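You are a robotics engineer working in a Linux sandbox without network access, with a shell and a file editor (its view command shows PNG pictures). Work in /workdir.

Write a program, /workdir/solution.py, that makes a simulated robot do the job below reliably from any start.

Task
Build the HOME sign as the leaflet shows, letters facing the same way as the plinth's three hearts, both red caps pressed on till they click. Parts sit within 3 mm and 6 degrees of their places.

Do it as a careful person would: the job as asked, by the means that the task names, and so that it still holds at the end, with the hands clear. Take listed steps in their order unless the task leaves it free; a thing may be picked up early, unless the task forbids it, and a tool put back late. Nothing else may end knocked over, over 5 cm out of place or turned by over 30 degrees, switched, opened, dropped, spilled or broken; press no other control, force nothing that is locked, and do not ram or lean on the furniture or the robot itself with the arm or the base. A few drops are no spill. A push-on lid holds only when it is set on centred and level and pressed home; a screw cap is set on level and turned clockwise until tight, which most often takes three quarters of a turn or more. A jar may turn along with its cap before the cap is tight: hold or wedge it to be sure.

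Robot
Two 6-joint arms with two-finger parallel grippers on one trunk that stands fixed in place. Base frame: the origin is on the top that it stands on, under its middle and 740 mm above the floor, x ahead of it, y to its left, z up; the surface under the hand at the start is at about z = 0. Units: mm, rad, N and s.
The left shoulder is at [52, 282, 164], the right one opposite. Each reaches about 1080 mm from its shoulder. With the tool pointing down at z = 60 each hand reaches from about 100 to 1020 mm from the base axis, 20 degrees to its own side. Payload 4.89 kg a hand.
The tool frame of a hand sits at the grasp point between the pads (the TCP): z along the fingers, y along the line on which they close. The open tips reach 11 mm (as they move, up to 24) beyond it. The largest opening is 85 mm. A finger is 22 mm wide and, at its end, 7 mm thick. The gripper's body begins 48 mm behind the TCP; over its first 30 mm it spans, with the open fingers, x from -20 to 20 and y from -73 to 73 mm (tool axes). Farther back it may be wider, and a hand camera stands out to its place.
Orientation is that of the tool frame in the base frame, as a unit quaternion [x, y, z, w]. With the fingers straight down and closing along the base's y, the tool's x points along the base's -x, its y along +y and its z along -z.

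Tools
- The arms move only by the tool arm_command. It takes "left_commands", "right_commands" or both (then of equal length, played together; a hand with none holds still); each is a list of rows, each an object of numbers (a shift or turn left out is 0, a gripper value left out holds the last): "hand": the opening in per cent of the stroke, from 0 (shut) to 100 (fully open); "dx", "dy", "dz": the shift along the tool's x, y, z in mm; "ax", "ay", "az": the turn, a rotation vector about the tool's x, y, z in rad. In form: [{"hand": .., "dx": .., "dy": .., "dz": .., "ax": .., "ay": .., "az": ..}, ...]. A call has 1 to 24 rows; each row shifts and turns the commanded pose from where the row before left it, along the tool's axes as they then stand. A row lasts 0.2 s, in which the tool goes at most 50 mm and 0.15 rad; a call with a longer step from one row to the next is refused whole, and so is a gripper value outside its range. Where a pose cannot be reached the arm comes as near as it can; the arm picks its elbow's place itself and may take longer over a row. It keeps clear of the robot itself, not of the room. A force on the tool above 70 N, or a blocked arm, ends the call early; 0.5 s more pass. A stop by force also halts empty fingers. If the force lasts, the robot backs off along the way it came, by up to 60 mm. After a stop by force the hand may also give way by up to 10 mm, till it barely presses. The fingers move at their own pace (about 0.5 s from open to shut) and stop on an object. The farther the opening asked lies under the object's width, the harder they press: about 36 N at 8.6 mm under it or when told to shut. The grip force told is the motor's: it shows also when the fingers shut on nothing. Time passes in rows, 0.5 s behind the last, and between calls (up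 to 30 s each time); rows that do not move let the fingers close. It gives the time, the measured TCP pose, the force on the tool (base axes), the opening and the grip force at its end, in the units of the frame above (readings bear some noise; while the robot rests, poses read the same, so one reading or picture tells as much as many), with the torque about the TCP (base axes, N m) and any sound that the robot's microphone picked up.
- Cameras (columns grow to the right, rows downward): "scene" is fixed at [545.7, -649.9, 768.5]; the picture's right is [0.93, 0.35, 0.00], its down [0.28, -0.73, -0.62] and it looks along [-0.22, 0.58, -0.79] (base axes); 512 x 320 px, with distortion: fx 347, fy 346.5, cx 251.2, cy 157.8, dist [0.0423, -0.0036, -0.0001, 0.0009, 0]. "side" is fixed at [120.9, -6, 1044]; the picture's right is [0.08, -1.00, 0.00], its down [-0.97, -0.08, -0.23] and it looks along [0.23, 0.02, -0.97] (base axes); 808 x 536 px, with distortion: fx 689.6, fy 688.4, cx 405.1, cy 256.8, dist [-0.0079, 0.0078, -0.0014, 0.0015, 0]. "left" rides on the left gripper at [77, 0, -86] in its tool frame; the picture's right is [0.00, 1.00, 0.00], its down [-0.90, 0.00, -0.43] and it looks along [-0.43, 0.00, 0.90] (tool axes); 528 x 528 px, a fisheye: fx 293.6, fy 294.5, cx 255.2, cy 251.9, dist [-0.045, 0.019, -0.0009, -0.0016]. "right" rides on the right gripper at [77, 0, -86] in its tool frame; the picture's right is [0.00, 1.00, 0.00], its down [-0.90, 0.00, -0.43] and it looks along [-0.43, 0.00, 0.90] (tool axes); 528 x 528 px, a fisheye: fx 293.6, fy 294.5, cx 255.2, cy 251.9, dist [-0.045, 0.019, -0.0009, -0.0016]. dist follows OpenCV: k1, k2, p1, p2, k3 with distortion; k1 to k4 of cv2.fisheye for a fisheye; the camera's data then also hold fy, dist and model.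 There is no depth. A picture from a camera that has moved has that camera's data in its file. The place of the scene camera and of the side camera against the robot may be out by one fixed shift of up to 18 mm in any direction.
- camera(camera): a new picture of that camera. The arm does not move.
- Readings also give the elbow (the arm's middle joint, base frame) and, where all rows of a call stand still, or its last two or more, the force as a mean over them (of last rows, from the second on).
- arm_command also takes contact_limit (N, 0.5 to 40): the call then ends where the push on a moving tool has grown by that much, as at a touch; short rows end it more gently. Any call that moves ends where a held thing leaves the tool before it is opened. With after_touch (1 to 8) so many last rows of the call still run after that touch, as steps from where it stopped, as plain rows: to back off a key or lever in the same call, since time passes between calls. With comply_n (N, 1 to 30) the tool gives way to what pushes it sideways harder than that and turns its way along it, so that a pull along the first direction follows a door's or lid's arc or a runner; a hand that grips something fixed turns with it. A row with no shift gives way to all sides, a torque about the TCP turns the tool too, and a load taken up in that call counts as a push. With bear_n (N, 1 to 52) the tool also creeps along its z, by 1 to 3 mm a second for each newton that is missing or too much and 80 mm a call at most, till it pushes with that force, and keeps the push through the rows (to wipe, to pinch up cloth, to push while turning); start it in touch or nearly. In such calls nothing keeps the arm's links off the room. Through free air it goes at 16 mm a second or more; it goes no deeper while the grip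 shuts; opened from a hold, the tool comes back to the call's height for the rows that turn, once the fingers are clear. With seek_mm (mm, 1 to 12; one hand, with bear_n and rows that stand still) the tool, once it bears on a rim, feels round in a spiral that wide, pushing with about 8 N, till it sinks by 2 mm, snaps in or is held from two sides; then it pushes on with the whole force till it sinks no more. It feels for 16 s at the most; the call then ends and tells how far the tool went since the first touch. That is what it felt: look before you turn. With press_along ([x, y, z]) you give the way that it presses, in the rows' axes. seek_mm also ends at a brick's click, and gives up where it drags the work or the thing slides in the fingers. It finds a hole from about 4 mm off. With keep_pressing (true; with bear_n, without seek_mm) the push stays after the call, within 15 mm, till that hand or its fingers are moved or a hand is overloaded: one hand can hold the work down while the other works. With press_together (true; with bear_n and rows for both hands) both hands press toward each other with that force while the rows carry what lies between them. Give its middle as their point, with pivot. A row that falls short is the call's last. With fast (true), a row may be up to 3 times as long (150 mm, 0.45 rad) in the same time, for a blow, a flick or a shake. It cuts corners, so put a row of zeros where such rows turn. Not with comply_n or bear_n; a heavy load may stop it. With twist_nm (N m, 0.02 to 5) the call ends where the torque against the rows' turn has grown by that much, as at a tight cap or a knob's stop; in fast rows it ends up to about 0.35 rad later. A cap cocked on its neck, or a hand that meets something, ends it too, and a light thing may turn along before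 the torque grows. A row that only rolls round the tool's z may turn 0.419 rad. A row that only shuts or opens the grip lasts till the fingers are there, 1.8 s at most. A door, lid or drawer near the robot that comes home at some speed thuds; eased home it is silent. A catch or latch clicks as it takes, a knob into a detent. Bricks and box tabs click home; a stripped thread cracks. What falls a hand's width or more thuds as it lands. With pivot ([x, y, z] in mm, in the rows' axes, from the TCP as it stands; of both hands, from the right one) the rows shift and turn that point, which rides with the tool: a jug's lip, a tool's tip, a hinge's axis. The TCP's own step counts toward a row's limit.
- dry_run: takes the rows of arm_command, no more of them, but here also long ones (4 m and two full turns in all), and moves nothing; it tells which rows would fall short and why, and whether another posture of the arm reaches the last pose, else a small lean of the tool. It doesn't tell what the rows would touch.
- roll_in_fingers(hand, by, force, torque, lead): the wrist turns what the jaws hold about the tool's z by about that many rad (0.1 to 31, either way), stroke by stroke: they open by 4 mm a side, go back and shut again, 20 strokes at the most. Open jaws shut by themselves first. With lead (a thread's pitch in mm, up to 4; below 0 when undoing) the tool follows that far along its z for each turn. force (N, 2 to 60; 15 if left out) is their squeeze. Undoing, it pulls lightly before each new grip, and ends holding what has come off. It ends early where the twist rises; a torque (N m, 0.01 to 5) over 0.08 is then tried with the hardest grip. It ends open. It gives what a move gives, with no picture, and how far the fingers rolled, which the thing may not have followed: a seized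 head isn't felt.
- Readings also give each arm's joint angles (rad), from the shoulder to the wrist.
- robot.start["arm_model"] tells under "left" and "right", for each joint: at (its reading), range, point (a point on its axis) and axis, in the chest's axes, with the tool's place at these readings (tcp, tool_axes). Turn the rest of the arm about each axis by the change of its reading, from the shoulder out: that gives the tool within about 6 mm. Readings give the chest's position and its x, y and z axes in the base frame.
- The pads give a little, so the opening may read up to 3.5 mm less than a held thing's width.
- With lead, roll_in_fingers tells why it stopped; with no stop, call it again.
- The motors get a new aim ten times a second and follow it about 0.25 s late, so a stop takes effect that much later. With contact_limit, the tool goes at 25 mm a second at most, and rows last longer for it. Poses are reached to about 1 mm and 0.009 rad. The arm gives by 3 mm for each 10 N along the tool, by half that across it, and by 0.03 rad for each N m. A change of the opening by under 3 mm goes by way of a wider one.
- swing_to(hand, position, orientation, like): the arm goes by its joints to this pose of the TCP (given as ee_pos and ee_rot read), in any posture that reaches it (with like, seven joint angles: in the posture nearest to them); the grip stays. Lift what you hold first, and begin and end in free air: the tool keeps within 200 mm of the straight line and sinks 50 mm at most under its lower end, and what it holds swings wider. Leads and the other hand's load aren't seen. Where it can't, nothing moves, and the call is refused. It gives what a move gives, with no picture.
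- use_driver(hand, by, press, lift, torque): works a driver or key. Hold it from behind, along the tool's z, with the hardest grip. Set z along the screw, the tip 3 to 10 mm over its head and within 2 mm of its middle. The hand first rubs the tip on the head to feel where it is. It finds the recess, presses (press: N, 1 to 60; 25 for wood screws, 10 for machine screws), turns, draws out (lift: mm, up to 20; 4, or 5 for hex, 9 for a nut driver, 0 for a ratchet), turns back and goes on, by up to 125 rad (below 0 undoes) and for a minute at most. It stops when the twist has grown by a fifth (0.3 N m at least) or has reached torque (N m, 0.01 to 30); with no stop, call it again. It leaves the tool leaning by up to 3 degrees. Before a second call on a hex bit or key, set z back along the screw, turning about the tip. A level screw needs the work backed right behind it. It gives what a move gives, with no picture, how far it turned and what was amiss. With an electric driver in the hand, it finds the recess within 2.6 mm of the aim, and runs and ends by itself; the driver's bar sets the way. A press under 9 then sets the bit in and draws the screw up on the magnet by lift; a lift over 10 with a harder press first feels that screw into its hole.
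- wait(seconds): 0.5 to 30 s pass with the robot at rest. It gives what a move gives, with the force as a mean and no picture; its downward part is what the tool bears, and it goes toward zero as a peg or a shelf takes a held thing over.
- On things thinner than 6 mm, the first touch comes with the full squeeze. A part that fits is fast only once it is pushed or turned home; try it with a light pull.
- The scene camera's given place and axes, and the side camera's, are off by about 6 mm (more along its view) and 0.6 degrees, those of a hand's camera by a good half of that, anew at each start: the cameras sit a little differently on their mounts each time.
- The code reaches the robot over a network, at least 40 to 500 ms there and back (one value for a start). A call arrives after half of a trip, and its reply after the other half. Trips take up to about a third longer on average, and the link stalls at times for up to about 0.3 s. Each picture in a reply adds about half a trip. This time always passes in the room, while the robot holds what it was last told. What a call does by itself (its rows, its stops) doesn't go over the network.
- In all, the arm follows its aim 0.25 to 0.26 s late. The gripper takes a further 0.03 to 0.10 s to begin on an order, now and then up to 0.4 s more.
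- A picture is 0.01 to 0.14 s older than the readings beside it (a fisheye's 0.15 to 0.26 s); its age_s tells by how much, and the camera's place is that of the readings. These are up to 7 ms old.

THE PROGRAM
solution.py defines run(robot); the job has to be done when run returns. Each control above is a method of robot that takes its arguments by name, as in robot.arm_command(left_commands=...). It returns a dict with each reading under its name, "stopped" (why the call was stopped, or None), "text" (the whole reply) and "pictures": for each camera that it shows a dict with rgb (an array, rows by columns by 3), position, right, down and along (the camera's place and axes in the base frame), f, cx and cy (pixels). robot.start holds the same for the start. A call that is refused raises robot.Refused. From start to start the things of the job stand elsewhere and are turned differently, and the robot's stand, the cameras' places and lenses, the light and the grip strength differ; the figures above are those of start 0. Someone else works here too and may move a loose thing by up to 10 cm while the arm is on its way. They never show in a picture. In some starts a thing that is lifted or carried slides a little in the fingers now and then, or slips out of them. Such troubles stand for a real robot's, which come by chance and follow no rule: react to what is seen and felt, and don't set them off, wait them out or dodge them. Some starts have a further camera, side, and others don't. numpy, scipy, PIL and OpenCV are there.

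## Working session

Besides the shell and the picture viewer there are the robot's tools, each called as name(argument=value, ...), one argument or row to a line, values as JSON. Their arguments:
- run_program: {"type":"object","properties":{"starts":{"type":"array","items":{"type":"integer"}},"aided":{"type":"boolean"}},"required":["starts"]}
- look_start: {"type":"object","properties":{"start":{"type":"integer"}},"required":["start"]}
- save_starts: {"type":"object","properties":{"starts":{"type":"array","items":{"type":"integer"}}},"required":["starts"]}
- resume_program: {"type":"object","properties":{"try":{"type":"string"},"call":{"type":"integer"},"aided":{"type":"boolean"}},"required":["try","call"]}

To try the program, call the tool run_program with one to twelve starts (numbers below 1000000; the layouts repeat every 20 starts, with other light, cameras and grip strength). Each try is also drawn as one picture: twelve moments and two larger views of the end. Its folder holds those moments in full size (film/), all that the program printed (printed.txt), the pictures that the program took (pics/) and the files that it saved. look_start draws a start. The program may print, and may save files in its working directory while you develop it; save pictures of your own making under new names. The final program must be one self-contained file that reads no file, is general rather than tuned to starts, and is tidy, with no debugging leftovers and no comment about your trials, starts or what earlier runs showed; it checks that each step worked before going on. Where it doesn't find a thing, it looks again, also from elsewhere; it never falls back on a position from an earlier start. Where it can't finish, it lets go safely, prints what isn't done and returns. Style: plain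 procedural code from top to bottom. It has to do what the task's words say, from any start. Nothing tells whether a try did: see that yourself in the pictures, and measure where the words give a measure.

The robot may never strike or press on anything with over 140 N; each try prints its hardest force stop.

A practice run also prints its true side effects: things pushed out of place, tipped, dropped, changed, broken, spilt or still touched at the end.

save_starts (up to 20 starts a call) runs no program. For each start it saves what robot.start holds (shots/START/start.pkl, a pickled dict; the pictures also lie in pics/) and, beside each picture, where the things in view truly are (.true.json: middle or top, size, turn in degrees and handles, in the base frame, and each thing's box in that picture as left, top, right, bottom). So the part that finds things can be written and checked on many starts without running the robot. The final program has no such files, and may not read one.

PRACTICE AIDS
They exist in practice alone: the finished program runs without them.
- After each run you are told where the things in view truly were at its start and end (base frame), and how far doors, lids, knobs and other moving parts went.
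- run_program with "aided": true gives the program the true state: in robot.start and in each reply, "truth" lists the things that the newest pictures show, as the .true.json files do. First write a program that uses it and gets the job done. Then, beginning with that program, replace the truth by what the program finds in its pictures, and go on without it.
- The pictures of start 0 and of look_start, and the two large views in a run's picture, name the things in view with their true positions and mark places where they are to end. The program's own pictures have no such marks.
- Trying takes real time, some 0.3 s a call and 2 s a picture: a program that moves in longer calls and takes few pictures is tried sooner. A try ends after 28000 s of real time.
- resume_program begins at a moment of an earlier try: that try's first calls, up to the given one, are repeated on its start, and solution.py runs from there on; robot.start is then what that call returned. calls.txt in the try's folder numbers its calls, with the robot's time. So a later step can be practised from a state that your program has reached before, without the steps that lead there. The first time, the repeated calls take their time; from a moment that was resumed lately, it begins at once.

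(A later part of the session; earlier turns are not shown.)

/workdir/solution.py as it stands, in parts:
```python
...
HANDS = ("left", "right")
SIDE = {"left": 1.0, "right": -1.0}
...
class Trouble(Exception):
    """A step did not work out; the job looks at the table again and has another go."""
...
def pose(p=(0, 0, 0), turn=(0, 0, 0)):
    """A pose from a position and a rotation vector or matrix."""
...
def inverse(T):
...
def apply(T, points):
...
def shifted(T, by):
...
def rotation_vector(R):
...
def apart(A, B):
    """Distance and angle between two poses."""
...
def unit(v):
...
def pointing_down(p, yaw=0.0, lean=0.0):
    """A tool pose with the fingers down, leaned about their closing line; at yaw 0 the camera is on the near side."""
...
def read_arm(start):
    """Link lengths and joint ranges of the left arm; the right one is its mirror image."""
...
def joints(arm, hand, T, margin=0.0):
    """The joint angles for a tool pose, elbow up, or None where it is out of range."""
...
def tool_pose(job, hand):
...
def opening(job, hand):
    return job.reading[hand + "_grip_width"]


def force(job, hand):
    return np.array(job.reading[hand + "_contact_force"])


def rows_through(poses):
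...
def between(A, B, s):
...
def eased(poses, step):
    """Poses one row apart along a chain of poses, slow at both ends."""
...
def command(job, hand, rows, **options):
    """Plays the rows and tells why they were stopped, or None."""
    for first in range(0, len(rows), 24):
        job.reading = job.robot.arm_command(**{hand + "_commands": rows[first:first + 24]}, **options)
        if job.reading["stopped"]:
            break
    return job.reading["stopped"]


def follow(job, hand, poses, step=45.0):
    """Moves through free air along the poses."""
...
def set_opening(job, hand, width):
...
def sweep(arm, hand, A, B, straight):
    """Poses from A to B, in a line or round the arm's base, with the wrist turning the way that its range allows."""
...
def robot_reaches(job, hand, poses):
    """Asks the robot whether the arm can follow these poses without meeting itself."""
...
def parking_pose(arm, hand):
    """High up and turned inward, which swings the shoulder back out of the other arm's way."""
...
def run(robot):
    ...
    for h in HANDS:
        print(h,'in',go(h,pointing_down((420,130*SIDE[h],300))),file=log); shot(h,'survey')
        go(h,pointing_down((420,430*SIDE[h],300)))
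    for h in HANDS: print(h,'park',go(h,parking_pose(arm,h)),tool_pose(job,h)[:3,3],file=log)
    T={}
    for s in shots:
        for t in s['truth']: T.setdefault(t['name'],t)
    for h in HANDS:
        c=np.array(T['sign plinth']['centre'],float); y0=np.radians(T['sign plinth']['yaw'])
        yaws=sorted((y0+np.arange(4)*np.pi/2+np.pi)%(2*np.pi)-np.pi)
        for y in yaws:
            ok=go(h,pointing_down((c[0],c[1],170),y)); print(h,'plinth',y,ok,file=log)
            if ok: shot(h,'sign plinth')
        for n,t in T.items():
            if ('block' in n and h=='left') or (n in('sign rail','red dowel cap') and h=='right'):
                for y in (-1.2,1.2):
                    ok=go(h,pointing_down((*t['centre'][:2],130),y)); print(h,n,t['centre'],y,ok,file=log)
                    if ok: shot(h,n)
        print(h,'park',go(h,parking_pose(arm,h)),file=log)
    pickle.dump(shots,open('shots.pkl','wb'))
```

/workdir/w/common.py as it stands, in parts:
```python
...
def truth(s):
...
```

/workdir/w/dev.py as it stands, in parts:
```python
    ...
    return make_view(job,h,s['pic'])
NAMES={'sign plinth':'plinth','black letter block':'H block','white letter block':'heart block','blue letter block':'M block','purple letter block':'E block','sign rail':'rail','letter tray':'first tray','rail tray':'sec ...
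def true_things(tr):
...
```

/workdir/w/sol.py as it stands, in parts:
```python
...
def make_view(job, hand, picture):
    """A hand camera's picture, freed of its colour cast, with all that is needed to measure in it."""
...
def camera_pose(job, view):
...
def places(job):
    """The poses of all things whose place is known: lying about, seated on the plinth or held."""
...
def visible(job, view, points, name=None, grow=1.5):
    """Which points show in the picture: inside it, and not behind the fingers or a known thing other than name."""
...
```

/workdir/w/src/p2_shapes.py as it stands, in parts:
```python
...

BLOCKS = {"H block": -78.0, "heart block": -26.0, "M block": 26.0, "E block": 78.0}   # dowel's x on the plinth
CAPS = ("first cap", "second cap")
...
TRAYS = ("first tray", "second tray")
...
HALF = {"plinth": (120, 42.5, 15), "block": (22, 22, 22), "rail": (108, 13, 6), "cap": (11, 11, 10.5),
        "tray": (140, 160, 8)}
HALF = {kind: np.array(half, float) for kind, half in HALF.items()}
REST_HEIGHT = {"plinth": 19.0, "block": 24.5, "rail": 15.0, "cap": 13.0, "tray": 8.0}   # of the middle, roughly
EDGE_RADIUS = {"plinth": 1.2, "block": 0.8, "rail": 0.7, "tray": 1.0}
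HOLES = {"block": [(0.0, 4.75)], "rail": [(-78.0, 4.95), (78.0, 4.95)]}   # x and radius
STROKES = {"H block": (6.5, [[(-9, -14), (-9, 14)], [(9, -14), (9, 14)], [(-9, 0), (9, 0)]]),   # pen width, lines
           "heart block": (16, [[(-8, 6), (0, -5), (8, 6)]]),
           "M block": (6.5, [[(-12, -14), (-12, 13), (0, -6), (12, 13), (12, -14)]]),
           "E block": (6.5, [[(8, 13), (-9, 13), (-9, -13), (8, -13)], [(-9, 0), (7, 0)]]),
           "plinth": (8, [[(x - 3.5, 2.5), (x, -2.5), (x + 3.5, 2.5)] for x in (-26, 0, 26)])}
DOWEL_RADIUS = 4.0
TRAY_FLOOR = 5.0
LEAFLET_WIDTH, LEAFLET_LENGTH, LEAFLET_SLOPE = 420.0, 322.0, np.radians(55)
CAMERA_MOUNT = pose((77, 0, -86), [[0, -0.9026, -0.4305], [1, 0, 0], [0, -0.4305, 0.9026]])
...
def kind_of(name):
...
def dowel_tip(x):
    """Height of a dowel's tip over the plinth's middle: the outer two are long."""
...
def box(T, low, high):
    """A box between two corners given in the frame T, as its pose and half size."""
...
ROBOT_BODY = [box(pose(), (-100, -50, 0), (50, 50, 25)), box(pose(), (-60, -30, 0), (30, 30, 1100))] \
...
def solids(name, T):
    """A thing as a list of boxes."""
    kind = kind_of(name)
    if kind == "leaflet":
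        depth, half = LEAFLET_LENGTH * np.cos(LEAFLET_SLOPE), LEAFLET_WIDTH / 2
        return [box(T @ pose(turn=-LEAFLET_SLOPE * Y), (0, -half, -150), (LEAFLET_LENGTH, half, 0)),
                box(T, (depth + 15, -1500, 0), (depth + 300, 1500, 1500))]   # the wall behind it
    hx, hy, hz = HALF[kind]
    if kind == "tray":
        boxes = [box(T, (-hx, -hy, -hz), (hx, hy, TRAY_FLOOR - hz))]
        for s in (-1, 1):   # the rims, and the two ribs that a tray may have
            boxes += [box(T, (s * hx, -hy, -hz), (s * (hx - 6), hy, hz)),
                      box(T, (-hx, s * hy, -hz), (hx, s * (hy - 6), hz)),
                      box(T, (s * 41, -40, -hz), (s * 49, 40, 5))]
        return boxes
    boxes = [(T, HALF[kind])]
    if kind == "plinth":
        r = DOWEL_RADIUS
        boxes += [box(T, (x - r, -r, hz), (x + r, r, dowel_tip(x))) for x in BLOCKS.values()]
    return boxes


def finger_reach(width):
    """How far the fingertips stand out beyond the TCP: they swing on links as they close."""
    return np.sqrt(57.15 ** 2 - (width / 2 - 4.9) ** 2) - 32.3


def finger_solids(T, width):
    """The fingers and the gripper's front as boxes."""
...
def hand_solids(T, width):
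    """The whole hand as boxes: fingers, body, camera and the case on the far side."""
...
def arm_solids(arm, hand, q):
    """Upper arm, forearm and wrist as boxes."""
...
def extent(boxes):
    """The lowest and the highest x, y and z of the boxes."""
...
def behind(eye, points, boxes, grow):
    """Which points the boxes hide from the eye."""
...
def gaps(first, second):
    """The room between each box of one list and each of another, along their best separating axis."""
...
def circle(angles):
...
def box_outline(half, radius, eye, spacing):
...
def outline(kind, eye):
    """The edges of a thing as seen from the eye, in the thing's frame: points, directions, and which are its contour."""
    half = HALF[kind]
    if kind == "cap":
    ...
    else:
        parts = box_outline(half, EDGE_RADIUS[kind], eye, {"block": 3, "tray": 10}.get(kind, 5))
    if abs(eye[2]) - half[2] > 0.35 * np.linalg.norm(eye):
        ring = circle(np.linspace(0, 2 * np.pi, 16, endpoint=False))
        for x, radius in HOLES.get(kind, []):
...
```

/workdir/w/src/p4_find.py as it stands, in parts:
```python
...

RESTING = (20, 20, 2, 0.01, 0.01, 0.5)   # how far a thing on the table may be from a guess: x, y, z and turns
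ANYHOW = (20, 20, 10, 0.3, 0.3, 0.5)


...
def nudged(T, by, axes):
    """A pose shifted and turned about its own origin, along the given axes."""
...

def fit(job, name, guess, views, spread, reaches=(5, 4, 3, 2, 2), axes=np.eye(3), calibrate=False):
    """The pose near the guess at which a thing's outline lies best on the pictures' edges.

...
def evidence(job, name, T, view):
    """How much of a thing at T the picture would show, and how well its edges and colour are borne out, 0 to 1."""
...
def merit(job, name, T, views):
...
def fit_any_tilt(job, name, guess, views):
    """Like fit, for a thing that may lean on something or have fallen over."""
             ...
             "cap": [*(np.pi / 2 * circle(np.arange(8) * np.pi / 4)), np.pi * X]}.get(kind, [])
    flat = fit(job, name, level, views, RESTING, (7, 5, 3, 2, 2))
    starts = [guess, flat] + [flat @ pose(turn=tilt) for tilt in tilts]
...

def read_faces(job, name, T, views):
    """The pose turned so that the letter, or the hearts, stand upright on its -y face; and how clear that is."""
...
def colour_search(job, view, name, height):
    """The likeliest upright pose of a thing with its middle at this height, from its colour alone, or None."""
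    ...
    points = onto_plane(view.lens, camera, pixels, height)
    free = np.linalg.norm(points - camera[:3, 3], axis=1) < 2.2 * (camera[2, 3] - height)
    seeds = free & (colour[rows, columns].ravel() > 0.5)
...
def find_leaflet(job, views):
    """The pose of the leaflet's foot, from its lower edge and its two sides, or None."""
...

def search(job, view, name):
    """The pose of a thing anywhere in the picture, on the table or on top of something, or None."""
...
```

View /workdir/w/a.png

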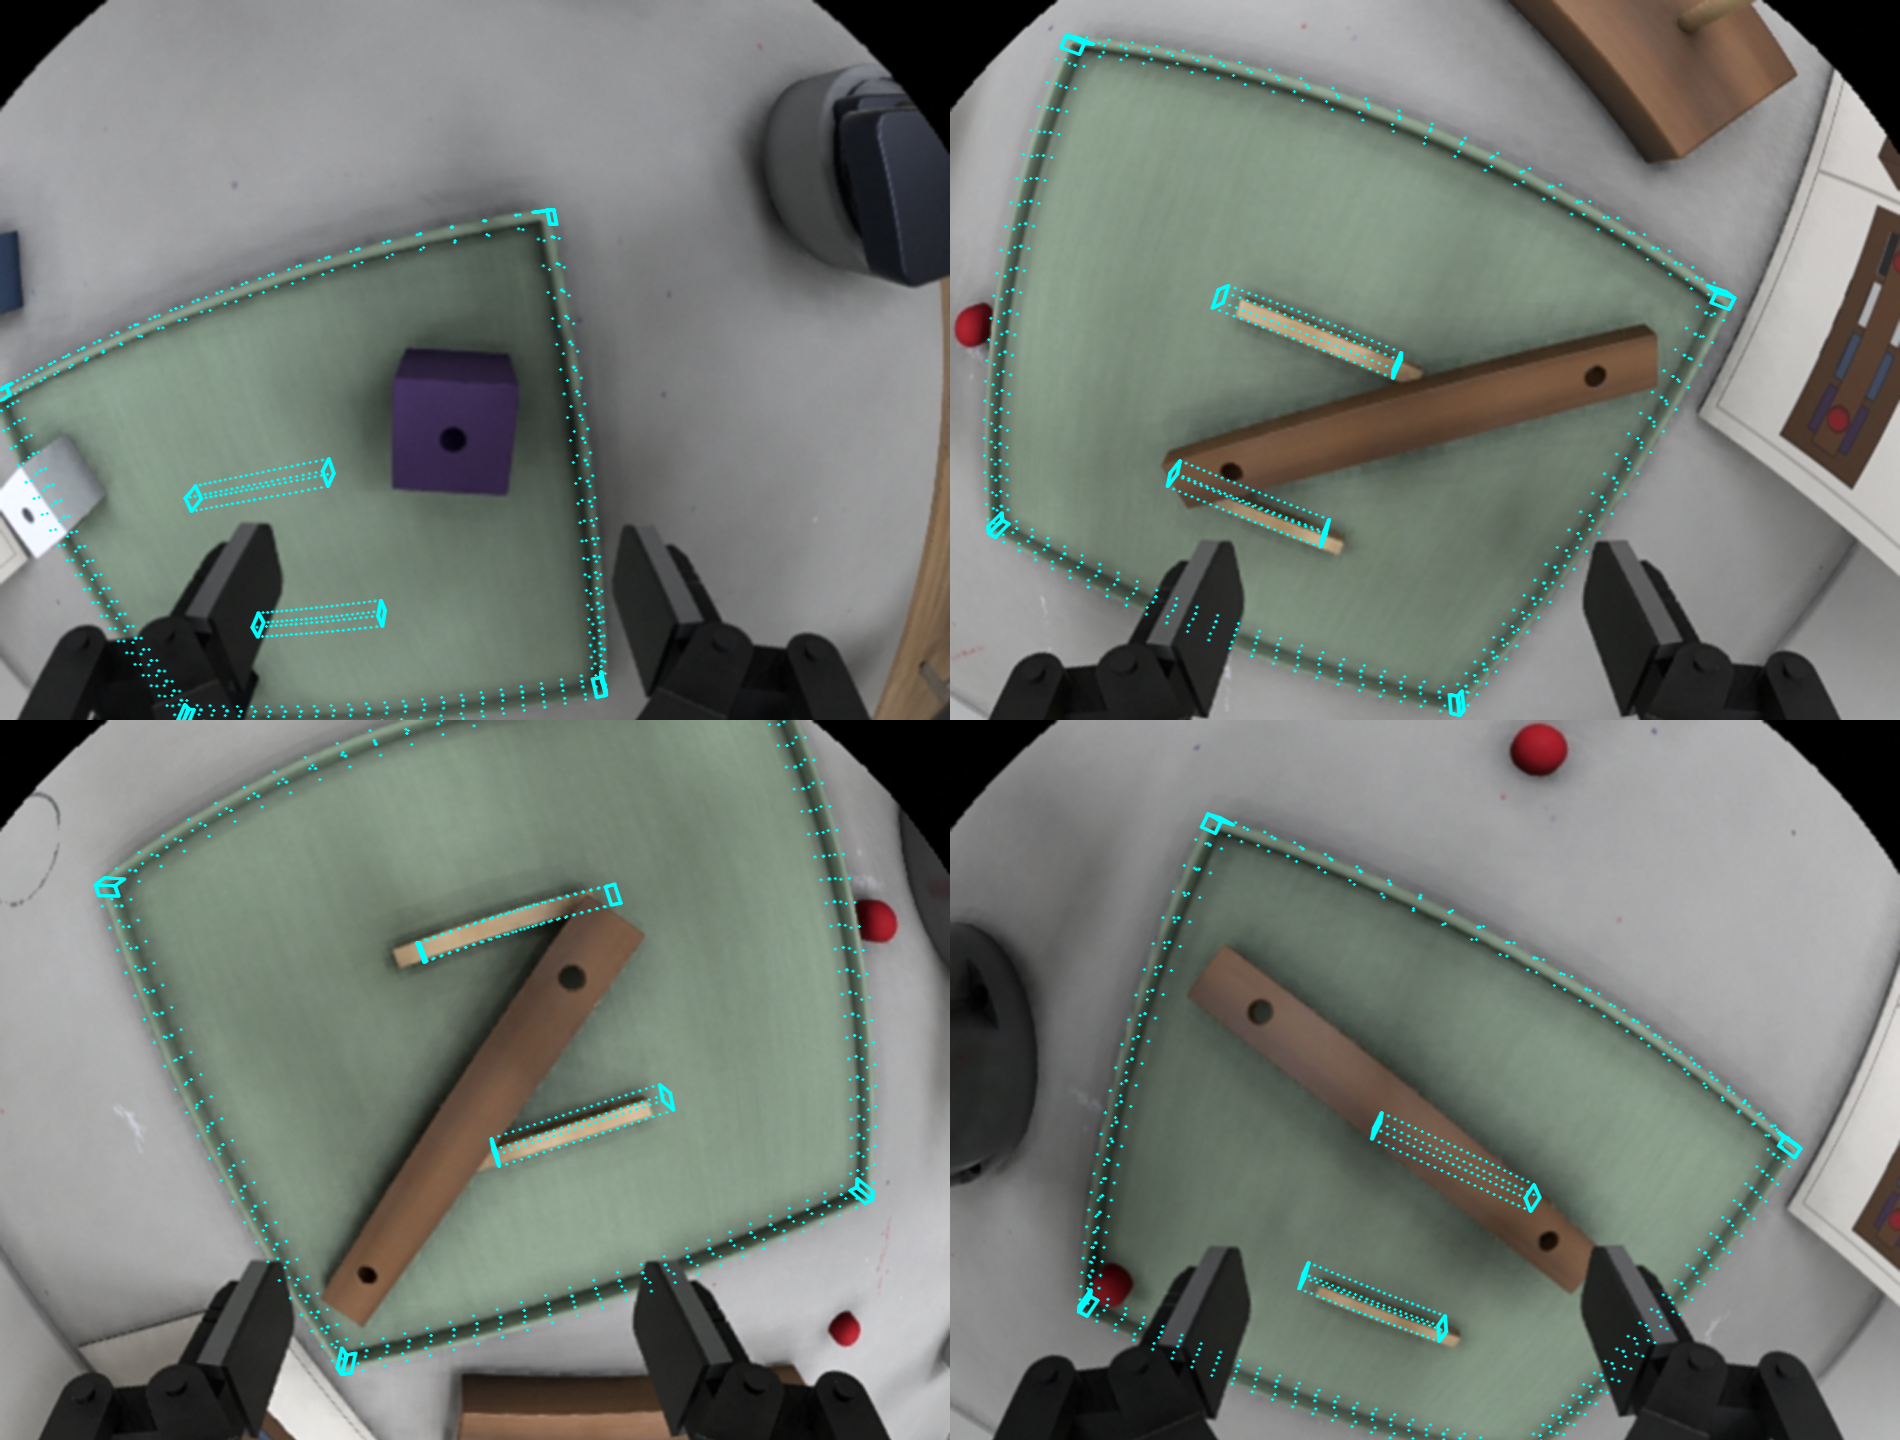

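```bash
cd /workdir/w; python3 - <<'E'
f='src/p2_shapes.py'; s=open(f).read()
s=s.replace("(s * (hx - 6), hy, hz)","(s * (hx - TRAY_RIM), hy, hz)").replace("(hx, s * (hy - 6), hz)","(hx, s * (hy - TRAY_RIM), hz)")
s=s.replace("box(T, (s * 41, -40, -hz), (s * 49, 40, 5))","box(T, (s * 41, -50, -hz), (s * 49, 50, 5))")
s=s.replace("TRAY_FLOOR = 5.0","TRAY_FLOOR, TRAY_RIM = 5.0, 4.5")
s=s.replace('"rail": 0.7, "tray": 1.0}','"rail": 0.7}')
s=s.replace('''    else:
        parts = box_outline(half, EDGE_RADIUS[kind], eye, {"block": 3, "tray": 10}.get(kind, 5))
''','''    elif kind == "tray":   # the rim's inner edge is its clearest line
        steps = np.linspace(-0.97, 0.97, 30)[:, None]
        parts = [((out + steps * way + Z) * (half - (TRAY_RIM, TRAY_RIM, 0)), np.tile(way, (len(steps), 1)), True)
                 for out, way in ((X, Y), (-X, Y), (Y, X), (-Y, X))]
    else:
        parts = box_outline(half, EDGE_RADIUS[kind], eye, 3 if kind == "block" else 5)
''')
s=s.replace('''def finger_reach(''','''def seats(name):
    """The poses on the plinth in which a part is in its place."""
    if name in BLOCKS:
        return [pose((BLOCKS[name], 0, 37))]
    if name == "rail":
        return [pose((0, 0, 65), turn) for turn in Rotation.create_group("D2").as_matrix()]
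    return [pose((x, 0, 81.5), yaw * Z) for x in (-78, 78) for yaw in np.arange(24) * np.pi / 12]


def finger_reach(''')
open(f,'w').write(s)
f='src/p4_find.py'; s=open(f).read()
s=s.replace('''RESTING = (20, 20, 2, 0.01, 0.01, 0.5)   # how far a thing on the table may be from a guess: x, y, z and turns
ANYHOW = (20, 20, 10, 0.3, 0.3, 0.5)
''','''# How far a thing may be from a guess, in x, y, z and in turns about them.
ON_TABLE = (20, 20, 0.05, 0.0002, 0.0002, 0.5)
UPRIGHT = (20, 20, 2, 0.01, 0.01, 0.5)
ANYHOW = (20, 20, 10, 0.3, 0.3, 0.5)
LEAST_COLOUR = {"plinth": 0.3, "tray": -1, "block": 0.15, "rail": 0.5, "cap": 0.5}
''')
s=s.replace("flat = fit(job, name, level, views, RESTING,","flat = fit(job, name, level, views, UPRIGHT,")
s=s.replace("< 2.2 * (camera[2, 3] - height)","< 1.9 * (camera[2, 3] - height)")
s=s[:s.index("def search(")]+'''def work_area(job):
    """The lowest and highest x and y to which the arms may go: near the robot and the kit, where no wall can be."""
    low, high = extent(ROBOT_BODY[:1] + [(T, HALF["tray"]) for name, T in job.things.items() if name in TRAYS])
    return np.array([-350, min(low[1] - 220, -520)]), np.array([900, max(high[1] + 220, 520)])


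def plausible(job, view, name, T):
    """Whether a thing that seems to be at T is in the work area, rests on something and is not the painted heart."""
    low, high = work_area(job)
    own, known = solids(name, T)[:1], places(job)
    others = [b for other, P in known.items() if other != name for b in solids(other, P)]
    underside = extent(own)[0][2]
    if name in CAPS and "heart block" in known:
        eye = camera_pose(job, view)[:3, 3]
        ground = eye + (T[:3, 3] - eye) * eye[2] / (eye[2] - T[2, 3])
        if behind(eye, ground[None], solids("heart block", known["heart block"]), 0)[0]:
            return False
    return (name in TRAYS or np.all(T[:2, 3] > low + 60) and np.all(T[:2, 3] < high - 60)) \\
        and underside > -12 and (underside < 20 or gaps(own, others).min() < 5)


def confirmed(job, view, name, T):
    found = evidence(job, name, T, view)
    return found.shown > 0.5 and found.edges > 0.62 and found.colour > LEAST_COLOUR[kind_of(name)]


def search(job, view, name):
    """The pose of a thing anywhere in the picture, on the table or on top of the sign, or None."""
    for rise in (0, 32, 76) if name in PARTS and name not in job.things else (0,):
        guess = colour_search(job, view, name, REST_HEIGHT[kind_of(name)] + rise)
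        if guess is not None:
            T = fit(job, name, guess, [view], UPRIGHT if name in PARTS else ON_TABLE)
            if name in PARTS and evidence(job, name, T, view).edges < 0.7:
                T = fit_any_tilt(job, name, T, [view])[0]
            if confirmed(job, view, name, T) and plausible(job, view, name, T):
                return T
    return None


def take_stock(job, view):
    """Brings the known places up to date: finds what is missing or has moved, and forgets what is gone."""
    for name in (*TRAYS, "plinth", *PARTS):
        if name == job.held or name in job.seated:
            continue
        old = job.things.get(name)
        if old is not None:
            before = evidence(job, name, old, view)
            if before.shown > 0.3 and before.edges > 0.65:
                continue
            T = fit(job, name, old, [view], UPRIGHT if name in PARTS else ON_TABLE, (9, 6, 4, 3, 2, 2))
            if confirmed(job, view, name, T):
                job.things[name] = T
                continue
            if name in TRAYS or before.colour > 0.3:
                continue
            if before.shown > 0.8 and before.edges < 0.4 and before.colour < 0.1:
                del job.things[name]
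                job.studied.discard(name)
        T = search(job, view, name)
        if T is None or name in job.things and apart(T, old)[0] > 150:
            continue
        if name != TRAYS[1] or TRAYS[0] in job.things and apart(T, job.things[TRAYS[0]])[0] > 200:
            job.things[name] = T
            job.studied.discard(name)
'''
open(f,'w').write(s)
E
cat > src/p5_plan.py <<'E'


# ---------------------------------------------------------------- finding ways

CARRY_HEIGHT = 122.0   # clears the finished sign


def obstacles(job, but=None):
    """Boxes of the table, of what lies beyond the work area, and of all known things but the held and the named one."""
    low, high = work_area(job)
    boxes = [box(pose(), (-2000, -2000, -100), (2000, 2000, 0)), box(pose(), (-2000, -2000, 0), (2000, low[1], 2000)),
             box(pose(), (-2000, high[1], 0), (2000, 2000, 2000))]
    return boxes + [b for name, T in places(job).items() if name not in (job.held, but) for b in solids(name, T)]


def load_solids(job, hand, T):
    return solids(job.held, T @ job.grip) if job.held and hand == job.hand else []


def room(job, hand, T, width, around, load=()):
    """The least room that fingers, hand, load and arm leave round them with the tool at T; very low if out of reach."""
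    q = joints(job.arm, hand, T, 0.03)
    if q is None:
        return -1000.0
    boxes = hand_solids(T, width) + list(load)
    fingers = gaps(boxes, around + ROBOT_BODY).min(1)
    fingers[7:10] -= 3
    return min(fingers.min(), gaps(arm_solids(job.arm, hand, q), around).min() - 3)


def routes(job, hand, A, B, width):
    """Chains of poses from A to B, up, across and down, that keep clear of all known things."""
    around = obstacles(job)

    def clear(poses, margin):
        return all(room(job, hand, T, width, around, load_solids(job, hand, T)) > margin for T in poses)

    def raised(T, height):
        underside = extent(finger_solids(T, width) + load_solids(job, hand, T))[0][2]
        return shifted(T, max(0, height - underside) * Z)

    for height, straight in itertools.product(CARRY_HEIGHT + np.array([0, 50, 120, 200]), (True, False)):
        over_a, over_b = raised(A, height), raised(B, height)
        across = [over_a] + sweep(job.arm, hand, over_a, over_b, straight)
        if clear([between(over_b, B, s) for s in (0.3, 0.6, 1)], 1) and clear(eased(across, 45)[3:-1], 7):
            yield across + [B]


def try_going(job, hand, target):
    """Takes the hand to a pose if there is a safe way."""
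    use_hand(job, hand)
    start = tool_pose(job, hand)
    for poses in itertools.islice(routes(job, hand, start, target, opening(job, hand)), 4):
        if robot_reaches(job, hand, eased([start] + poses, 45)):
            follow(job, hand, poses)
            return True
    return False


def go(job, hand, target):
    """Takes the hand to a pose, if need be by way of the free space on its own side."""
    if not (try_going(job, hand, target) or try_going(job, hand, ready_pose(hand)) and try_going(job, hand, target)):
        raise Trouble(f"the {hand} hand has no free way to {target[:3, 3].round()}")


def ready_pose(hand):
    return pointing_down((340, 170 * SIDE[hand], 290))


def park(job, hand):
    target = parking_pose(job.arm, hand)
    if apart(tool_pose(job, hand), target)[0] > 20:
        go(job, hand, ready_pose(hand))
        follow(job, hand, [target])


def use_hand(job, hand):
    """Makes this the working hand; the other one gets out of its way."""
    if hand != job.hand:
        if job.hand:
            park(job, job.hand)
        job.hand = hand
        follow(job, hand, [ready_pose(hand)])


def reach_cost(job, hand, point):
    """Favours the hand that is at work already, and places in the middle of its range."""
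    radius = np.linalg.norm((point * (1, SIDE[hand], 1) - job.arm.base)[:2])
    return 0.15 * (hand != job.hand) + max(0, 330 - radius) / 200 + max(0, radius - 600) / 400


def viewpoints(job, name, hands, earlier):
    """Hands and poses from which a thing shows well, best first: from other sides than in the earlier views."""
    T, kind = places(job)[name], kind_of(name)
    distance, slant = {"plinth": (250, 0.62), "rail": (215, 0.4), "block": (185, 0.68), "cap": (160, 0.6)}[kind]
    seen_from = [(unit((v.given[:3, 3] - T[:3, 3]) * (1, 1, 0)), v.given[:3, 0]) for v in earlier]
    options = []
    for hand, azimuth, twist, lean, far in itertools.product(hands, np.arange(16) * np.pi / 8, (0, -1, 1), (0, 0.25, -0.3), (1, 1.3, 1.8)):
        side = np.array([-np.cos(azimuth), -np.sin(azimuth), 0])
        tool = pointing_down((0, 0, 0), azimuth + twist, lean)
        tool[:3, 3] = T[:3, 3] + far * distance * (np.sin(slant) * side + np.cos(slant) * Z) - apply(tool, CAMERA_MOUNT[:3, 3])
        novelty = min([np.linalg.norm(side - s) + np.linalg.norm(tool[:3, 1] - y) for s, y in seen_from], default=0)
        turn = np.linalg.norm(tool[:3, 1] - tool_pose(job, hand)[:3, 1])
        options.append((0.5 * abs(twist) + abs(lean) + far - 0.5 * min(novelty, 3.3) + 0.1 * turn + 2 * reach_cost(job, hand, T[:3, 3]), hand, tool))
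    options.sort(key=lambda option: option[0])
    around, fallback = obstacles(job), []
    for _, hand, tool in options:
        width = opening(job, hand)
        if room(job, hand, tool, width, around, load_solids(job, hand, tool)) > 15:
            view = SimpleNamespace(**{**vars(job.views[hand]), "given": tool @ CAMERA_MOUNT,
                                      "fingers": finger_solids(tool, width) + load_solids(job, hand, tool)})
            shown = visible(job, view, apply(T, outline(kind, apply(inverse(T), view.given[:3, 3]))[0]), name, 3).mean()
            if shown > 0.85 - 0.04 * len(job.seated) * (name == "plinth"):
                yield hand, tool
            else:
                fallback.append((shown, hand, tool))
    yield from (option[1:] for option in sorted(fallback, key=lambda option: -option[0]))


# ---------------------------------------------------------------- choosing a grip

DEPTHS = {"block": (7, 1, -5, -11), "rail": (4.2, 2.5, 0.5), "cap": (8.3, 6, 3.5, 1)}   # of the fingertips, past the middle


def grips(job, name):
    """Ways to take hold of a thing where it lies, best first, that leave room for the hand."""
    T, kind, around = job.things[name], kind_of(name), obstacles(job, name)
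    lines = {"block": [X, -X, Y, -Y, Z, -Z], "rail": [Y, -Y, Z, -Z], "cap": circle(np.arange(24) * np.pi / 12)}[kind]
    leans = np.radians([0, *(s * a for a in (8, 16, 24, 32, 40, 48, 56) for s in (-1, 1))][:9 if kind == "rail" else None])
    options = []
    for hand, line in itertools.product(HANDS, lines):
        across = T[:3, :3] @ line
        if abs(across[2]) > 0.6:
            continue
        down = unit(across * across[2] - Z)
        square = pose(T[:3, 3], np.column_stack([np.cross(across, down), across, down]))
        width = 2 * HALF[kind][0] if kind == "cap" else 2 * np.abs(line) @ HALF[kind]
        base = reach_cost(job, hand, T[:3, 3]) + 0.04 * np.linalg.norm(across - tool_pose(job, hand)[:3, 1])
        rolls = [0] + [roll for roll in (0.12, 0.24) if roll < abs(across[2]) + 0.03]
        slides = (0, -15, 15, -30, 30, -48, 48) if kind == "rail" else (0,)
        for lean, (rank, depth), gap, roll, slide in itertools.product(leans, enumerate(DEPTHS[kind]), (8, 5, 3), rolls, slides):
            cost = base + abs(lean) * 1.5 + 0.25 * rank + 0.06 * (8 - gap) + roll + abs(slide) / 60
            options.append((cost, hand, square, width, lean, depth, gap, roll * np.sign(across[2]), slide))
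    options.sort(key=lambda option: option[0])
    for _, hand, square, width, lean, depth, gap, roll, slide in options:
        offset = pose(turn=lean * Y) @ pose((0, 0, depth - finger_reach(width)))
        centred = shifted(square, slide * T[:3, 0])
        tool = centred @ pose(turn=roll * X) @ offset
        if room(job, hand, tool, width + 2 * gap, around) > 1 and room(job, hand, tool, width, around) > 1 \
                and room(job, hand, tool @ pose(-45 * Z), width + 2 * gap, around) > 1:
            yield SimpleNamespace(hand=hand, tool=tool, grip=inverse(centred @ offset) @ T, width=width, gap=gap)


def can_set_down(job, hand, name, goal, grip, width, around):
    """Whether the hand has room to bring a thing, held so, down to the goal and to let go."""
    tool = goal @ inverse(grip)
    return tool[2, 2] < -0.45 and all(room(job, hand, T, w, around) > 0.8 for T, w in (
        (tool, width), (tool, width + 8), (tool @ pose(-30 * Z), width + 8), (shifted(tool, 75 * Z), width)))


def free_seats(job, name):
    taken = [T[:3, 3] for T in job.seated.values()]
    return [T for T in seats(name) if not any(np.allclose(T[:3, 3], spot, atol=8) for spot in taken)]


def choose_seat(job, hand, name, grip, width, tool):
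    """The seat on the plinth that the hand can serve with this grip and the least turning, or None."""
    around, plinth = obstacles(job, name), job.things["plinth"]
    options = sorted(free_seats(job, name), key=lambda seat: apart(plinth @ seat @ inverse(grip), tool)[1])
    return next((seat for seat in options if can_set_down(job, hand, name, plinth @ seat, grip, width, around)), None)


def free_spots(job, name, T):
    """Poses with room all round at which a thing, now at T, could be put down, and turned upright by up to 90 degrees."""
    kind, around = kind_of(name), obstacles(job, name) + ROBOT_BODY
    up = T[:3, 2] * (np.sign(T[2, 2]) if kind == "rail" else 1)
    axis = np.cross(up, Z) if up[2] > -0.9 else T[:3, 1]
    turned = pose(turn=unit(axis) * (np.arccos(min(up[2], 1)) - np.pi / 2 * (up[2] < -0.7)))[:3, :3] @ T[:3, :3]
    spots = []
    for x, y, yaw, floor in itertools.product(range(200, 600, 40), range(-560, 561, 40), np.arange(4) * np.pi / 4, (0, TRAY_FLOOR)):
        spot = pose((x, y, floor + np.abs(turned[2]) @ HALF[kind]), pose(turn=yaw * Z)[:3, :3] @ turned)
        spots.append((np.linalg.norm(spot[:2, 3] - T[:2, 3]) + floor + yaw, spot))
    found = []
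    for _, spot in sorted(spots, key=lambda option: option[0]):
        padded = [(shifted(spot, Z), HALF[kind] + 28 * (np.abs(spot[2, :3]) < 0.5))]
        if apart(spot, T)[0] > 30 and not any(apart(spot, other)[0] < 30 for other in found) and gaps(padded, around).min() > 0:
            found.append(spot)
    return [pose(spot[:3, 3], pose(turn=yaw * Z)[:3, :3] @ spot[:3, :3]) for spot in found
            for yaw in np.arange(0, 2 * np.pi, np.pi if kind == "rail" else np.pi / 2)]


def choose_spot(job, hand, name, grip, width, spots):
    """The first of the spots at which the hand can put the thing down and later take it up from straight above, or None."""
    around = obstacles(job, name)
    easy = [spot for spot in spots if 330 < np.linalg.norm((spot[:3, 3] * (1, SIDE[hand], 1) - job.arm.base)[:2]) < 780]
    return next((spot for spot in easy[:24] if can_set_down(job, hand, name, spot, grip, width, around)), None)
E
cat > src/p6_skills.py <<'E'


# ---------------------------------------------------------------- looking about

def picture(job, hand):
    job.reading = job.robot.wait(seconds=0.5)
    job.views[hand] = make_view(job, hand, job.robot.camera(camera=hand)["pictures"][hand])
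    return job.views[hand]


def look(job, hand):
    view = picture(job, hand)
    take_stock(job, view)
    return view


def look_at(job, name, hands, earlier):
    """A new view of a thing."""
    if name not in places(job):
        raise Trouble(f"the {name} is not where it was")
    for hand, target in itertools.islice(viewpoints(job, name, hands, earlier), 12):
        if try_going(job, hand, target):
            return look(job, hand)
    raise Trouble(f"no hand gets a view of the {name}")


def missing(job):
    return [name for name in ("plinth", *TRAYS, *PARTS) if name not in places(job) and name not in job.seated]


def first_look(job):
    """Finds the leaflet, which stands in the hands' way, from both sides."""
    views = []
    for x in (0, -50, 40):
        for hand in HANDS:
            follow(job, hand, [shifted(ready_pose(hand), x * X)])
            views.append(picture(job, hand))
        leaflet = find_leaflet(job, views)
        if leaflet is not None:
            job.things["leaflet"] = leaflet
            for view in views:
                take_stock(job, view)
            follow(job, HANDS[0], [parking_pose(job.arm, HANDS[0])])
            job.hand = HANDS[1]
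            return
    raise Trouble("the leaflet is not to be seen")


def survey(job, wanted):
    """Looks over the table, from more and more places, until the wanted things are found."""
    stops = [(340, 170, 290, 0), (370, 400, 280, 0), (300, 0, 230, 1.57), (300, 0, 230, -1.57), (400, 560, 230, 0),
             (300, 200, 230, 3.0), (420, 380, 200, 1.57), (420, 380, 200, -1.57), (180, 130, 200, 0), (560, 420, 230, 0)]
    for round_of_stops in (stops[:2], stops[2:]):
        for hand in [job.hand] + [other for other in HANDS if other != job.hand and not job.held]:
            for x, y, z, yaw in round_of_stops:
                if not set(wanted) & set(missing(job)):
                    return
                if try_going(job, hand, pointing_down((x, y * SIDE[hand], z), yaw)):
                    look(job, hand)
    lost = set(wanted) & set(missing(job)) - set(TRAYS)
    if lost:
        raise Trouble(f"not to be seen: {', '.join(sorted(lost))}")


def calibrate(job, hand):
    """Corrects the camera's place on the hand, from views all round the plinth."""
    views = []
    for _ in range(4):
        views.append(look_at(job, "plinth", [hand], views))
    if "plinth" in job.things:
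        T = fit(job, "plinth", job.things["plinth"], views, ON_TABLE, (12, 9, 7, 5, 4, 3, 2, 2), calibrate=True)
        if min(evidence(job, "plinth", T, view).edges for view in views) > 0.6:
            job.things["plinth"] = T
            job.calibrated.add(hand)
            return views
    job.mount[hand] = np.eye(4)
    raise Trouble(f"the {hand} camera's views of the plinth do not agree")


def study(job, name, views=()):
    """Looks at a thing from several sides, until its pose and the way it faces are certain."""
    views = list(views)
    for _ in range(6):
        if len(views) >= 2 and name in job.things:
            if name == "plinth":
                T = fit(job, name, job.things[name], views, ON_TABLE)
            else:
                T = fit_any_tilt(job, name, job.things[name], views)[0]
            if min(evidence(job, name, T, view).edges for view in views) < 0.55:
                views = views[-1:]
            else:
                T, clearness = read_faces(job, name, T, views) if name in STROKES else (T, np.inf)
                job.things[name] = T
                if clearness > 8:
                    job.studied.add(name)
                if clearness > 8 or len(views) >= 4:
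                    return views
        views.append(look_at(job, name, [job.hand] if job.held else HANDS, views))
    job.things.pop(name, None)
    raise Trouble(f"the views of the {name} do not agree")


# ---------------------------------------------------------------- handling

def settle(job, hand, target, tolerance=0.25):
    """Takes out what the arm misses of a nearby pose."""
    for _ in range(7):
        distance, angle = apart(tool_pose(job, hand), target)
        if distance < tolerance and angle < 0.02 * tolerance:
            return
        if command(job, hand, rows_through(eased([tool_pose(job, hand), target], 12)) + [{"dx": 0.0}]):
            raise Trouble(f"the {hand} hand was stopped: {job.reading['stopped']}")


def feel_toward(job, hand, by, limit):
    """Shifts the hand slowly until it touches something; tells why it was stopped, or None."""
    start, count = tool_pose(job, hand), int(np.linalg.norm(by) / 4) + 1
    return command(job, hand, rows_through([shifted(start, by * k / count) for k in range(count + 1)]), contact_limit=limit)


def shift(job, hand, by, step=15.0):
    start = tool_pose(job, hand)
    follow(job, hand, [shifted(start, by)], step)


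def pick(job, name, plan, views):
    """Takes hold of a thing as planned, and lifts it."""
    hand, planned = plan.hand, job.things[name]
    use_hand(job, hand)
    set_opening(job, hand, plan.width + 2 * plan.gap)
    go(job, hand, plan.tool @ pose(-50 * Z))
    view = look(job, hand)
    if name not in job.things or apart(job.things[name], planned)[0] > 3 or evidence(job, name, planned, view).edges < 0.5:
        raise Trouble(f"the {name} has moved")
    if min(room(job, hand, plan.tool, width, obstacles(job, name)) for width in (plan.width, plan.width + 2 * plan.gap)) < 0:
        raise Trouble(f"something is in the way beside the {name}")
    above = plan.tool @ pose((0, 0, -HALF[kind_of(name)][2] - 14))
    settle(job, hand, above, 0.7)
    stopped = feel_toward(job, hand, plan.tool[:3, 3] - tool_pose(job, hand)[:3, 3], 6)
    if stopped and apart(tool_pose(job, hand), plan.tool)[0] > 2.5:
        raise Trouble(f"the fingers met something on their way to the {name}")
    if not stopped:
        settle(job, hand, plan.tool, 0.4)
    set_opening(job, hand, 0)
    job.studied.discard(name)
    if not plan.width - 4 < opening(job, hand) < plan.width + 3:
        raise Trouble(f"the fingers did not get the {name}")
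    grip = plan.grip.copy()
    grip[[0, 2], 3] += (inverse(tool_pose(job, hand)) @ plan.tool)[[0, 2], 3]
    job.held, job.grip, job.width = name, grip, plan.width
    del job.things[name]
    shift(job, hand, (CARRY_HEIGHT - extent(solids(name, planned))[0][2]) * Z, 25)
    check_hold(job)


def check_hold(job):
    if opening(job, job.hand) < job.width - 5:
        raise Trouble(f"the {job.held} has slipped out of the fingers")


def measure_grip(job, view):
    """Finds how the held thing sits in the fingers: it may slide, and turn about their closing line."""
    tool, name = tool_pose(job, job.hand), job.held
    spread = (0.7, 0.3, 0.7, 0.005, 0.02, 0.005) if name in CAPS else (2, 0.3, 2, 0.005, 0.04, 0.005)
    slid = [nudged(tool @ job.grip, np.array([0, 0, dz, 0, turn, 0]), tool[:3, :3])
            for dz, turn in itertools.product((0, 4, 8), (0,) if name in CAPS else (0, -0.12, 0.12))]
    options = [fit(job, name, guess, [view], spread, (6, 4, 3, 2, 2), tool[:3, :3]) for guess in slid]
    merits = [merit(job, name, T, [view]) + 0.04 * (i == 0) for i, T in enumerate(options)]
    T = options[int(np.argmax(merits))]
    if evidence(job, name, T, view).edges < 0.45:
        raise Trouble(f"the {name} sits oddly in the fingers")
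    job.grip = inverse(tool) @ T


def let_go(job):
    """Opens the fingers a little and draws them back along their own length."""
    hand, name = job.hand, job.held
    set_opening(job, hand, job.width + 9)
    job.held = None
    shift(job, hand, -(HALF[kind_of(name)][2] + 22) * tool_pose(job, hand)[:3, 2])
    set_opening(job, hand, 85)


def put_down(job, spot):
    """Sets the held thing down on a free spot."""
    hand, name = job.hand, job.held
    go(job, hand, shifted(spot, 50 * Z) @ inverse(job.grip))
    check_hold(job)
    look(job, hand)
    if gaps(solids(name, shifted(spot, 2 * Z)), obstacles(job)).min() < 0:
        raise Trouble(f"the spot for the {name} is not free")
    settle(job, hand, shifted(spot, 20 * Z) @ inverse(job.grip), 1.5)
    feel_toward(job, hand, -26 * Z, 4)
    job.things[name] = places(job)[name]
    let_go(job)


def line_up(job, seat):
    """Brings the held part just over its dowels, by eye; returns the seat's pose."""
    hand, name = job.hand, job.held
    rise = dowel_tip(seat[0, 3] if name in BLOCKS else 78) + HALF[kind_of(name)][2] - seat[2, 3]
    go(job, hand, shifted(job.things["plinth"] @ seat, (rise + 22) * Z) @ inverse(job.grip))
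    for _ in range(5):
        check_hold(job)
        view = picture(job, hand)
        measure_grip(job, view)
        plinth = fit(job, "plinth", job.things["plinth"], [view], (0.5, 0.5, *ON_TABLE[2:5], 0.005), (4, 3, 2, 2))
        if evidence(job, "plinth", plinth, view).edges < 0.55:
            job.studied.discard("plinth")
            take_stock(job, view)
            raise Trouble("the plinth has moved")
        job.things["plinth"] = plinth
        if not can_set_down(job, hand, name, plinth @ seat, shifted(job.grip, -1.5 * Z), job.width, obstacles(job)):
            raise Trouble(f"the {name} has slid too far in the fingers")
        target = shifted(plinth @ seat, (rise + 4) * Z) @ inverse(job.grip)
        distance, angle = apart(tool_pose(job, hand), target)
        settle(job, hand, target)
        if distance < 1.2 and angle < 0.02:
            return plinth @ seat
    raise Trouble(f"the {name} does not come to rest over its dowel")


def height_over(job, goal):
    return places(job)[job.held][2, 3] - goal[2, 3]


def press(job, newtons, seek=None):
    """Pushes the held part straight down, if asked with feeling round for the hole; tells whether it clicked."""
    down = -tool_pose(job, job.hand)[2, :3]
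    options = {"seek_mm": seek} if seek else {}
    command(job, job.hand, [{"dx": 0.0}] * 8, bear_n=newtons, press_along=down.tolist(), **options)
    return "click" in job.reading["text"]


def insert(job, seat):
    """Lowers the held part onto its dowels until it is seated, and lets go."""
    hand, name = job.hand, job.held
    goal = line_up(job, seat)
    feel_toward(job, hand, -(height_over(job, goal) + 3) * Z, 8)
    if name in CAPS:
        clicked = "click" in job.reading["text"] or press(job, 30, 3)
    elif height_over(job, goal) > 2:
        press(job, 8, 3)
    check_hold(job)
    if height_over(job, goal) > 2.5:
        raise Trouble(f"the {name} did not go down on its dowel")
    job.seated[name] = seat
    let_go(job)
E
cat > src/p7_run.py <<'E'


# ---------------------------------------------------------------- the job

def next_parts(job):
    """The parts of the leaflet's first unfinished step."""
    for step in (BLOCKS, ["rail"], CAPS):
        todo = [name for name in step if name not in job.seated]
        if todo:
            return todo
    return []


def fetch(job, name):
    """Takes a part up for its seat or, where it lies too awkwardly for that, moves it to a better spot."""
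    views = study(job, name)
    if name in job.studied:
        for plan in itertools.islice(grips(job, name), 150):
            if choose_seat(job, plan.hand, name, plan.grip, plan.width, plan.tool) is not None:
                return pick(job, name, plan, views)
    spots = free_spots(job, name, job.things[name])
    for plan in itertools.islice(grips(job, name), 300):
        spot = choose_spot(job, plan.hand, name, plan.grip, plan.width, spots)
        if spot is not None:
            pick(job, name, plan, views)
            return put_down(job, spot)
    raise Trouble(f"no hand gets a grip on the {name}")


def advance(job):
    """Does the next thing that the sign needs."""
    if "leaflet" not in job.things:
        first_look(job)
        survey(job, missing(job))
    survey(job, ["plinth"])
    for hand in [job.hand] + [other for other in HANDS if other != job.hand]:
        if hand not in job.calibrated:
            study(job, "plinth", calibrate(job, hand))
    if "plinth" not in job.studied:
        study(job, "plinth")
    if job.held:
        seat = choose_seat(job, job.hand, job.held, job.grip, job.width, tool_pose(job, job.hand))
        return insert(job, seat)
    name = next_parts(job)[0]
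    survey(job, [name])
    fetch(job, name)


def recover(job):
    hand = job.hand
    if job.held and opening(job, hand) < job.width - 5:
        job.held = None
    if not job.held:
        set_opening(job, hand, min(85, opening(job, hand) + 8))
    shift(job, hand, max(0, 170 - tool_pose(job, hand)[2, 3]) * Z)
    if not job.held:
        set_opening(job, hand, 85)


def run(robot):
    job = SimpleNamespace(robot=robot, reading=robot.start, arm=read_arm(robot.start), hand=None, white={}, views={},
                          mount={hand: np.eye(4) for hand in HANDS}, calibrated=set(),
                          things={}, studied=set(), seated={}, held=None, grip=None, width=None)
    troubles = 0
    while next_parts(job) and troubles < 6:
        try:
            advance(job)
        except Trouble as trouble:
            print(trouble)
            troubles += 1
            recover(job)
    go(job, job.hand, ready_pose(job.hand))
E
cat > trace.py <<'E'


# ---- development tracing
import pickle, time, traceback, functools
np.set_printoptions(suppress=True, linewidth=250, precision=2)
_D = SimpleNamespace(log=None, depth=0, job=None, shots=[], truth={}, calls=0, t0=time.time())
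_NAMES={'sign plinth':'plinth','black letter block':'H block','white letter block':'heart block','blue letter block':'M block','purple letter block':'E block','sign rail':'rail'}
def _log(*a):
    print('  '*_D.depth+' '.join(str(x) for x in a), file=_D.log, flush=True)
def _s(x):
    if isinstance(x,np.ndarray) and x.shape==(4,4):
        return 'T(%.1f %.1f %.1f|y%.1f t%.1f)'%(*x[:3,3],np.degrees(np.arctan2(x[1,0],x[0,0])),np.degrees(np.arccos(min(1,abs(x[2,2])))))
    if isinstance(x,SimpleNamespace):
        if hasattr(x,'rgb'): return 'view%d'%x.n
        if hasattr(x,'gap'): return 'plan(%s %s w%.0f gap%d grip%s)'%(x.hand,_s(x.tool),x.width,x.gap,x.grip[:3,3])
        return '' if hasattr(x,'robot') else str({k:round(float(v),2) for k,v in vars(x).items()})
    if isinstance(x,(list,tuple)): return '['+','.join(_s(y) for y in x[:6])+']'
    if isinstance(x,(float,np.floating)): return '%.2f'%x
    return str(x)
def _wrap(name,after=None,quiet=False):
    f=globals()[name]
    @functools.wraps(f)
    def g(*a,**k):
        if a and hasattr(a[0],'robot'): _D.job=a[0]
        if not quiet: _log('>',name,*[_s(x) for x in a],k or '','@%d'%_D.calls)
        _D.depth+=1
        try: r=f(*a,**k)
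        except Trouble as e:
            if not hasattr(e,'logged'): _log('!! TROUBLE',e); e.logged=1
            raise
        finally: _D.depth-=1
        if after: after(r,*a,**k)
        return r
    globals()[name]=g
def _err(name,T):
    c=[t for t in _D.truth.values() if _NAMES.get(t['name'])==name or ('cap' in name and 'cap' in t['name'])]
    if not c: return ''
    t=min(c,key=lambda t:np.linalg.norm(T[:3,3]-t['centre']))
    return 'err %s yaw %.1f (true tilt %s)'%(T[:3,3]-t['centre']+(31*Z if name=='plinth' else 0),(np.degrees(np.arctan2(T[1,0],T[0,0]))-t['yaw']+180)%360-180,t['tilt'])
class _Robot:
    def __init__(s,r): s.r=r; s.start=r.start; s.Refused=r.Refused
    def __getattr__(s,n):
        def f(**k):
            r=getattr(s.r,n)(**k); _D.calls+=1
            for t in (r.get('truth') or []) if n=='camera' else []:
                _D.truth[t['name']+(str(sum(x['name']==t['name'] for x in r['truth'][:r['truth'].index(t)])) if 'cap' in t['name'] else '')]=t
            if n=='dry_run' and 'short' in r['text']: _log('   dry:',r['text'][:200].replace('\n',' '))
            if n=='arm_command':
                h='left' if 'left_commands' in k else 'right'; o={a:b for a,b in k.items() if 'commands' not in a}
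                snd=[l for l in r['text'].split('\n') if any(w in l.lower() for w in('sound','heard','click','thud','seek','sank','felt'))]
                if o or r['stopped'] or snd or 'hand' in k[h+'_commands'][0]:
                    _log('   cmd',h,len(k[h+'_commands']),o,'stop:',r['stopped'],'pos',np.array(r[h+'_ee_pos']),'F',np.array(r[h+'_contact_force']),'w',r[h+'_grip_width'],'t',r['time_s'],*snd)
                if 'bear_n' in o and not hasattr(_D,'told'): _D.told=1; _log(r['text'])
            return r
        return f
def _after_picture(v,job,hand):
    v.n=len(_D.shots); _D.shots.append(dict(h=hand,pic=v.lens,T=tool_pose(job,hand),w=opening(job,hand),things=dict(job.things),seated=dict(job.seated),held=job.held,grip=job.grip,mount=dict(job.mount),white=dict(job.white),truth=list(_D.truth.values())))
    _log(' picture',v.n,hand,_s(tool_pose(job,hand)))
_take_stock=take_stock
def take_stock(job,view):
    old=dict(job.things); _take_stock(job,view)
    for n in sorted(set(old)|set(job.things)):
        if n not in job.things: _log('  stock: LOST',n,_s(old[n]))
        elif n not in old or apart(old[n],job.things[n])[0]>6: _log('  stock:',n,'from '+_s(old[n]) if n in old else 'new',_s(job.things[n]),_err(n,job.things[n]))
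_settle=settle
def settle(job,hand,target,*a):
    n=_D.calls; e0=tool_pose(job,hand)[:3,3]-target[:3,3]; _settle(job,hand,target,*a); T=tool_pose(job,hand)
    _log(' settle',*a,'calls',_D.calls-n,'from',e0,'to',T[:3,3]-target[:3,3],'mrad',1000*rotation_vector(T[:3,:3]@target[:3,:3].T))
for _n in ('first_look','survey','fetch','pick','put_down','insert','line_up','let_go','recover','park','check_seat'):
    if _n in globals(): _wrap(_n)
_wrap('picture',_after_picture,True)
_wrap('calibrate',lambda r,job,h:_log(' mount',job.mount[h][:3,3],1000*rotation_vector(job.mount[h][:3,:3]),[round(float(evidence(job,'plinth',job.things['plinth'],v).edges),2) for v in r]))
_wrap('study',lambda r,job,n,*a:_log(' studied',n,_s(job.things[n]),_err(n,job.things[n]),[round(float(evidence(job,n,job.things[n],v).edges),2) for v in r]))
_wrap('read_faces',lambda r,*a:_log(' faces',_s(r)),True)
_wrap('measure_grip',lambda r,job,v:_log(' grip',job.grip[:3,3],'tilt(y) %.1f'%np.degrees(np.arcsin(job.grip[0,2])),_s(evidence(job,job.held,places(job)[job.held],v)),'plinth',_s(job.things.get('plinth')),_s(evidence(job,'plinth',job.things['plinth'],v))),True)
_wrap('height_over',lambda r,*a:_log(' height over %.2f'%r),True)
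_run=run
def run(robot):
    _D.log=open('log.txt','w')
    try: _run(_Robot(robot))
    except Exception:
        _log(traceback.format_exc()); raise
    finally:
        _log('END calls',_D.calls,'pictures',len(_D.shots),'real %.0f s'%(time.time()-_D.t0),'robot t',_D.job.reading['time_s']); pickle.dump(_D.shots,open('shots.pkl','wb'))
E
cat > build.py <<'E'
import glob,sys
src=''.join(open(f).read() for f in sorted(glob.glob('/workdir/w/src/p*.py')))
if 'final' not in sys.argv: src+=open('/workdir/w/trace.py').read()
compile(src,'solution.py','exec')
open('/workdir/solution.py','w').write(src); print(len(src.split('\n')),'lines')
E
mv trace.py tracing.py; sed -i 's#w/trace.py#w/tracing.py#' build.py; python3 build.py; python3 -c "import pyflakes" 2>&1 | tail -1
```

```text
1401 lines
ModuleNotFoundError: No module named 'pyflakes'
```

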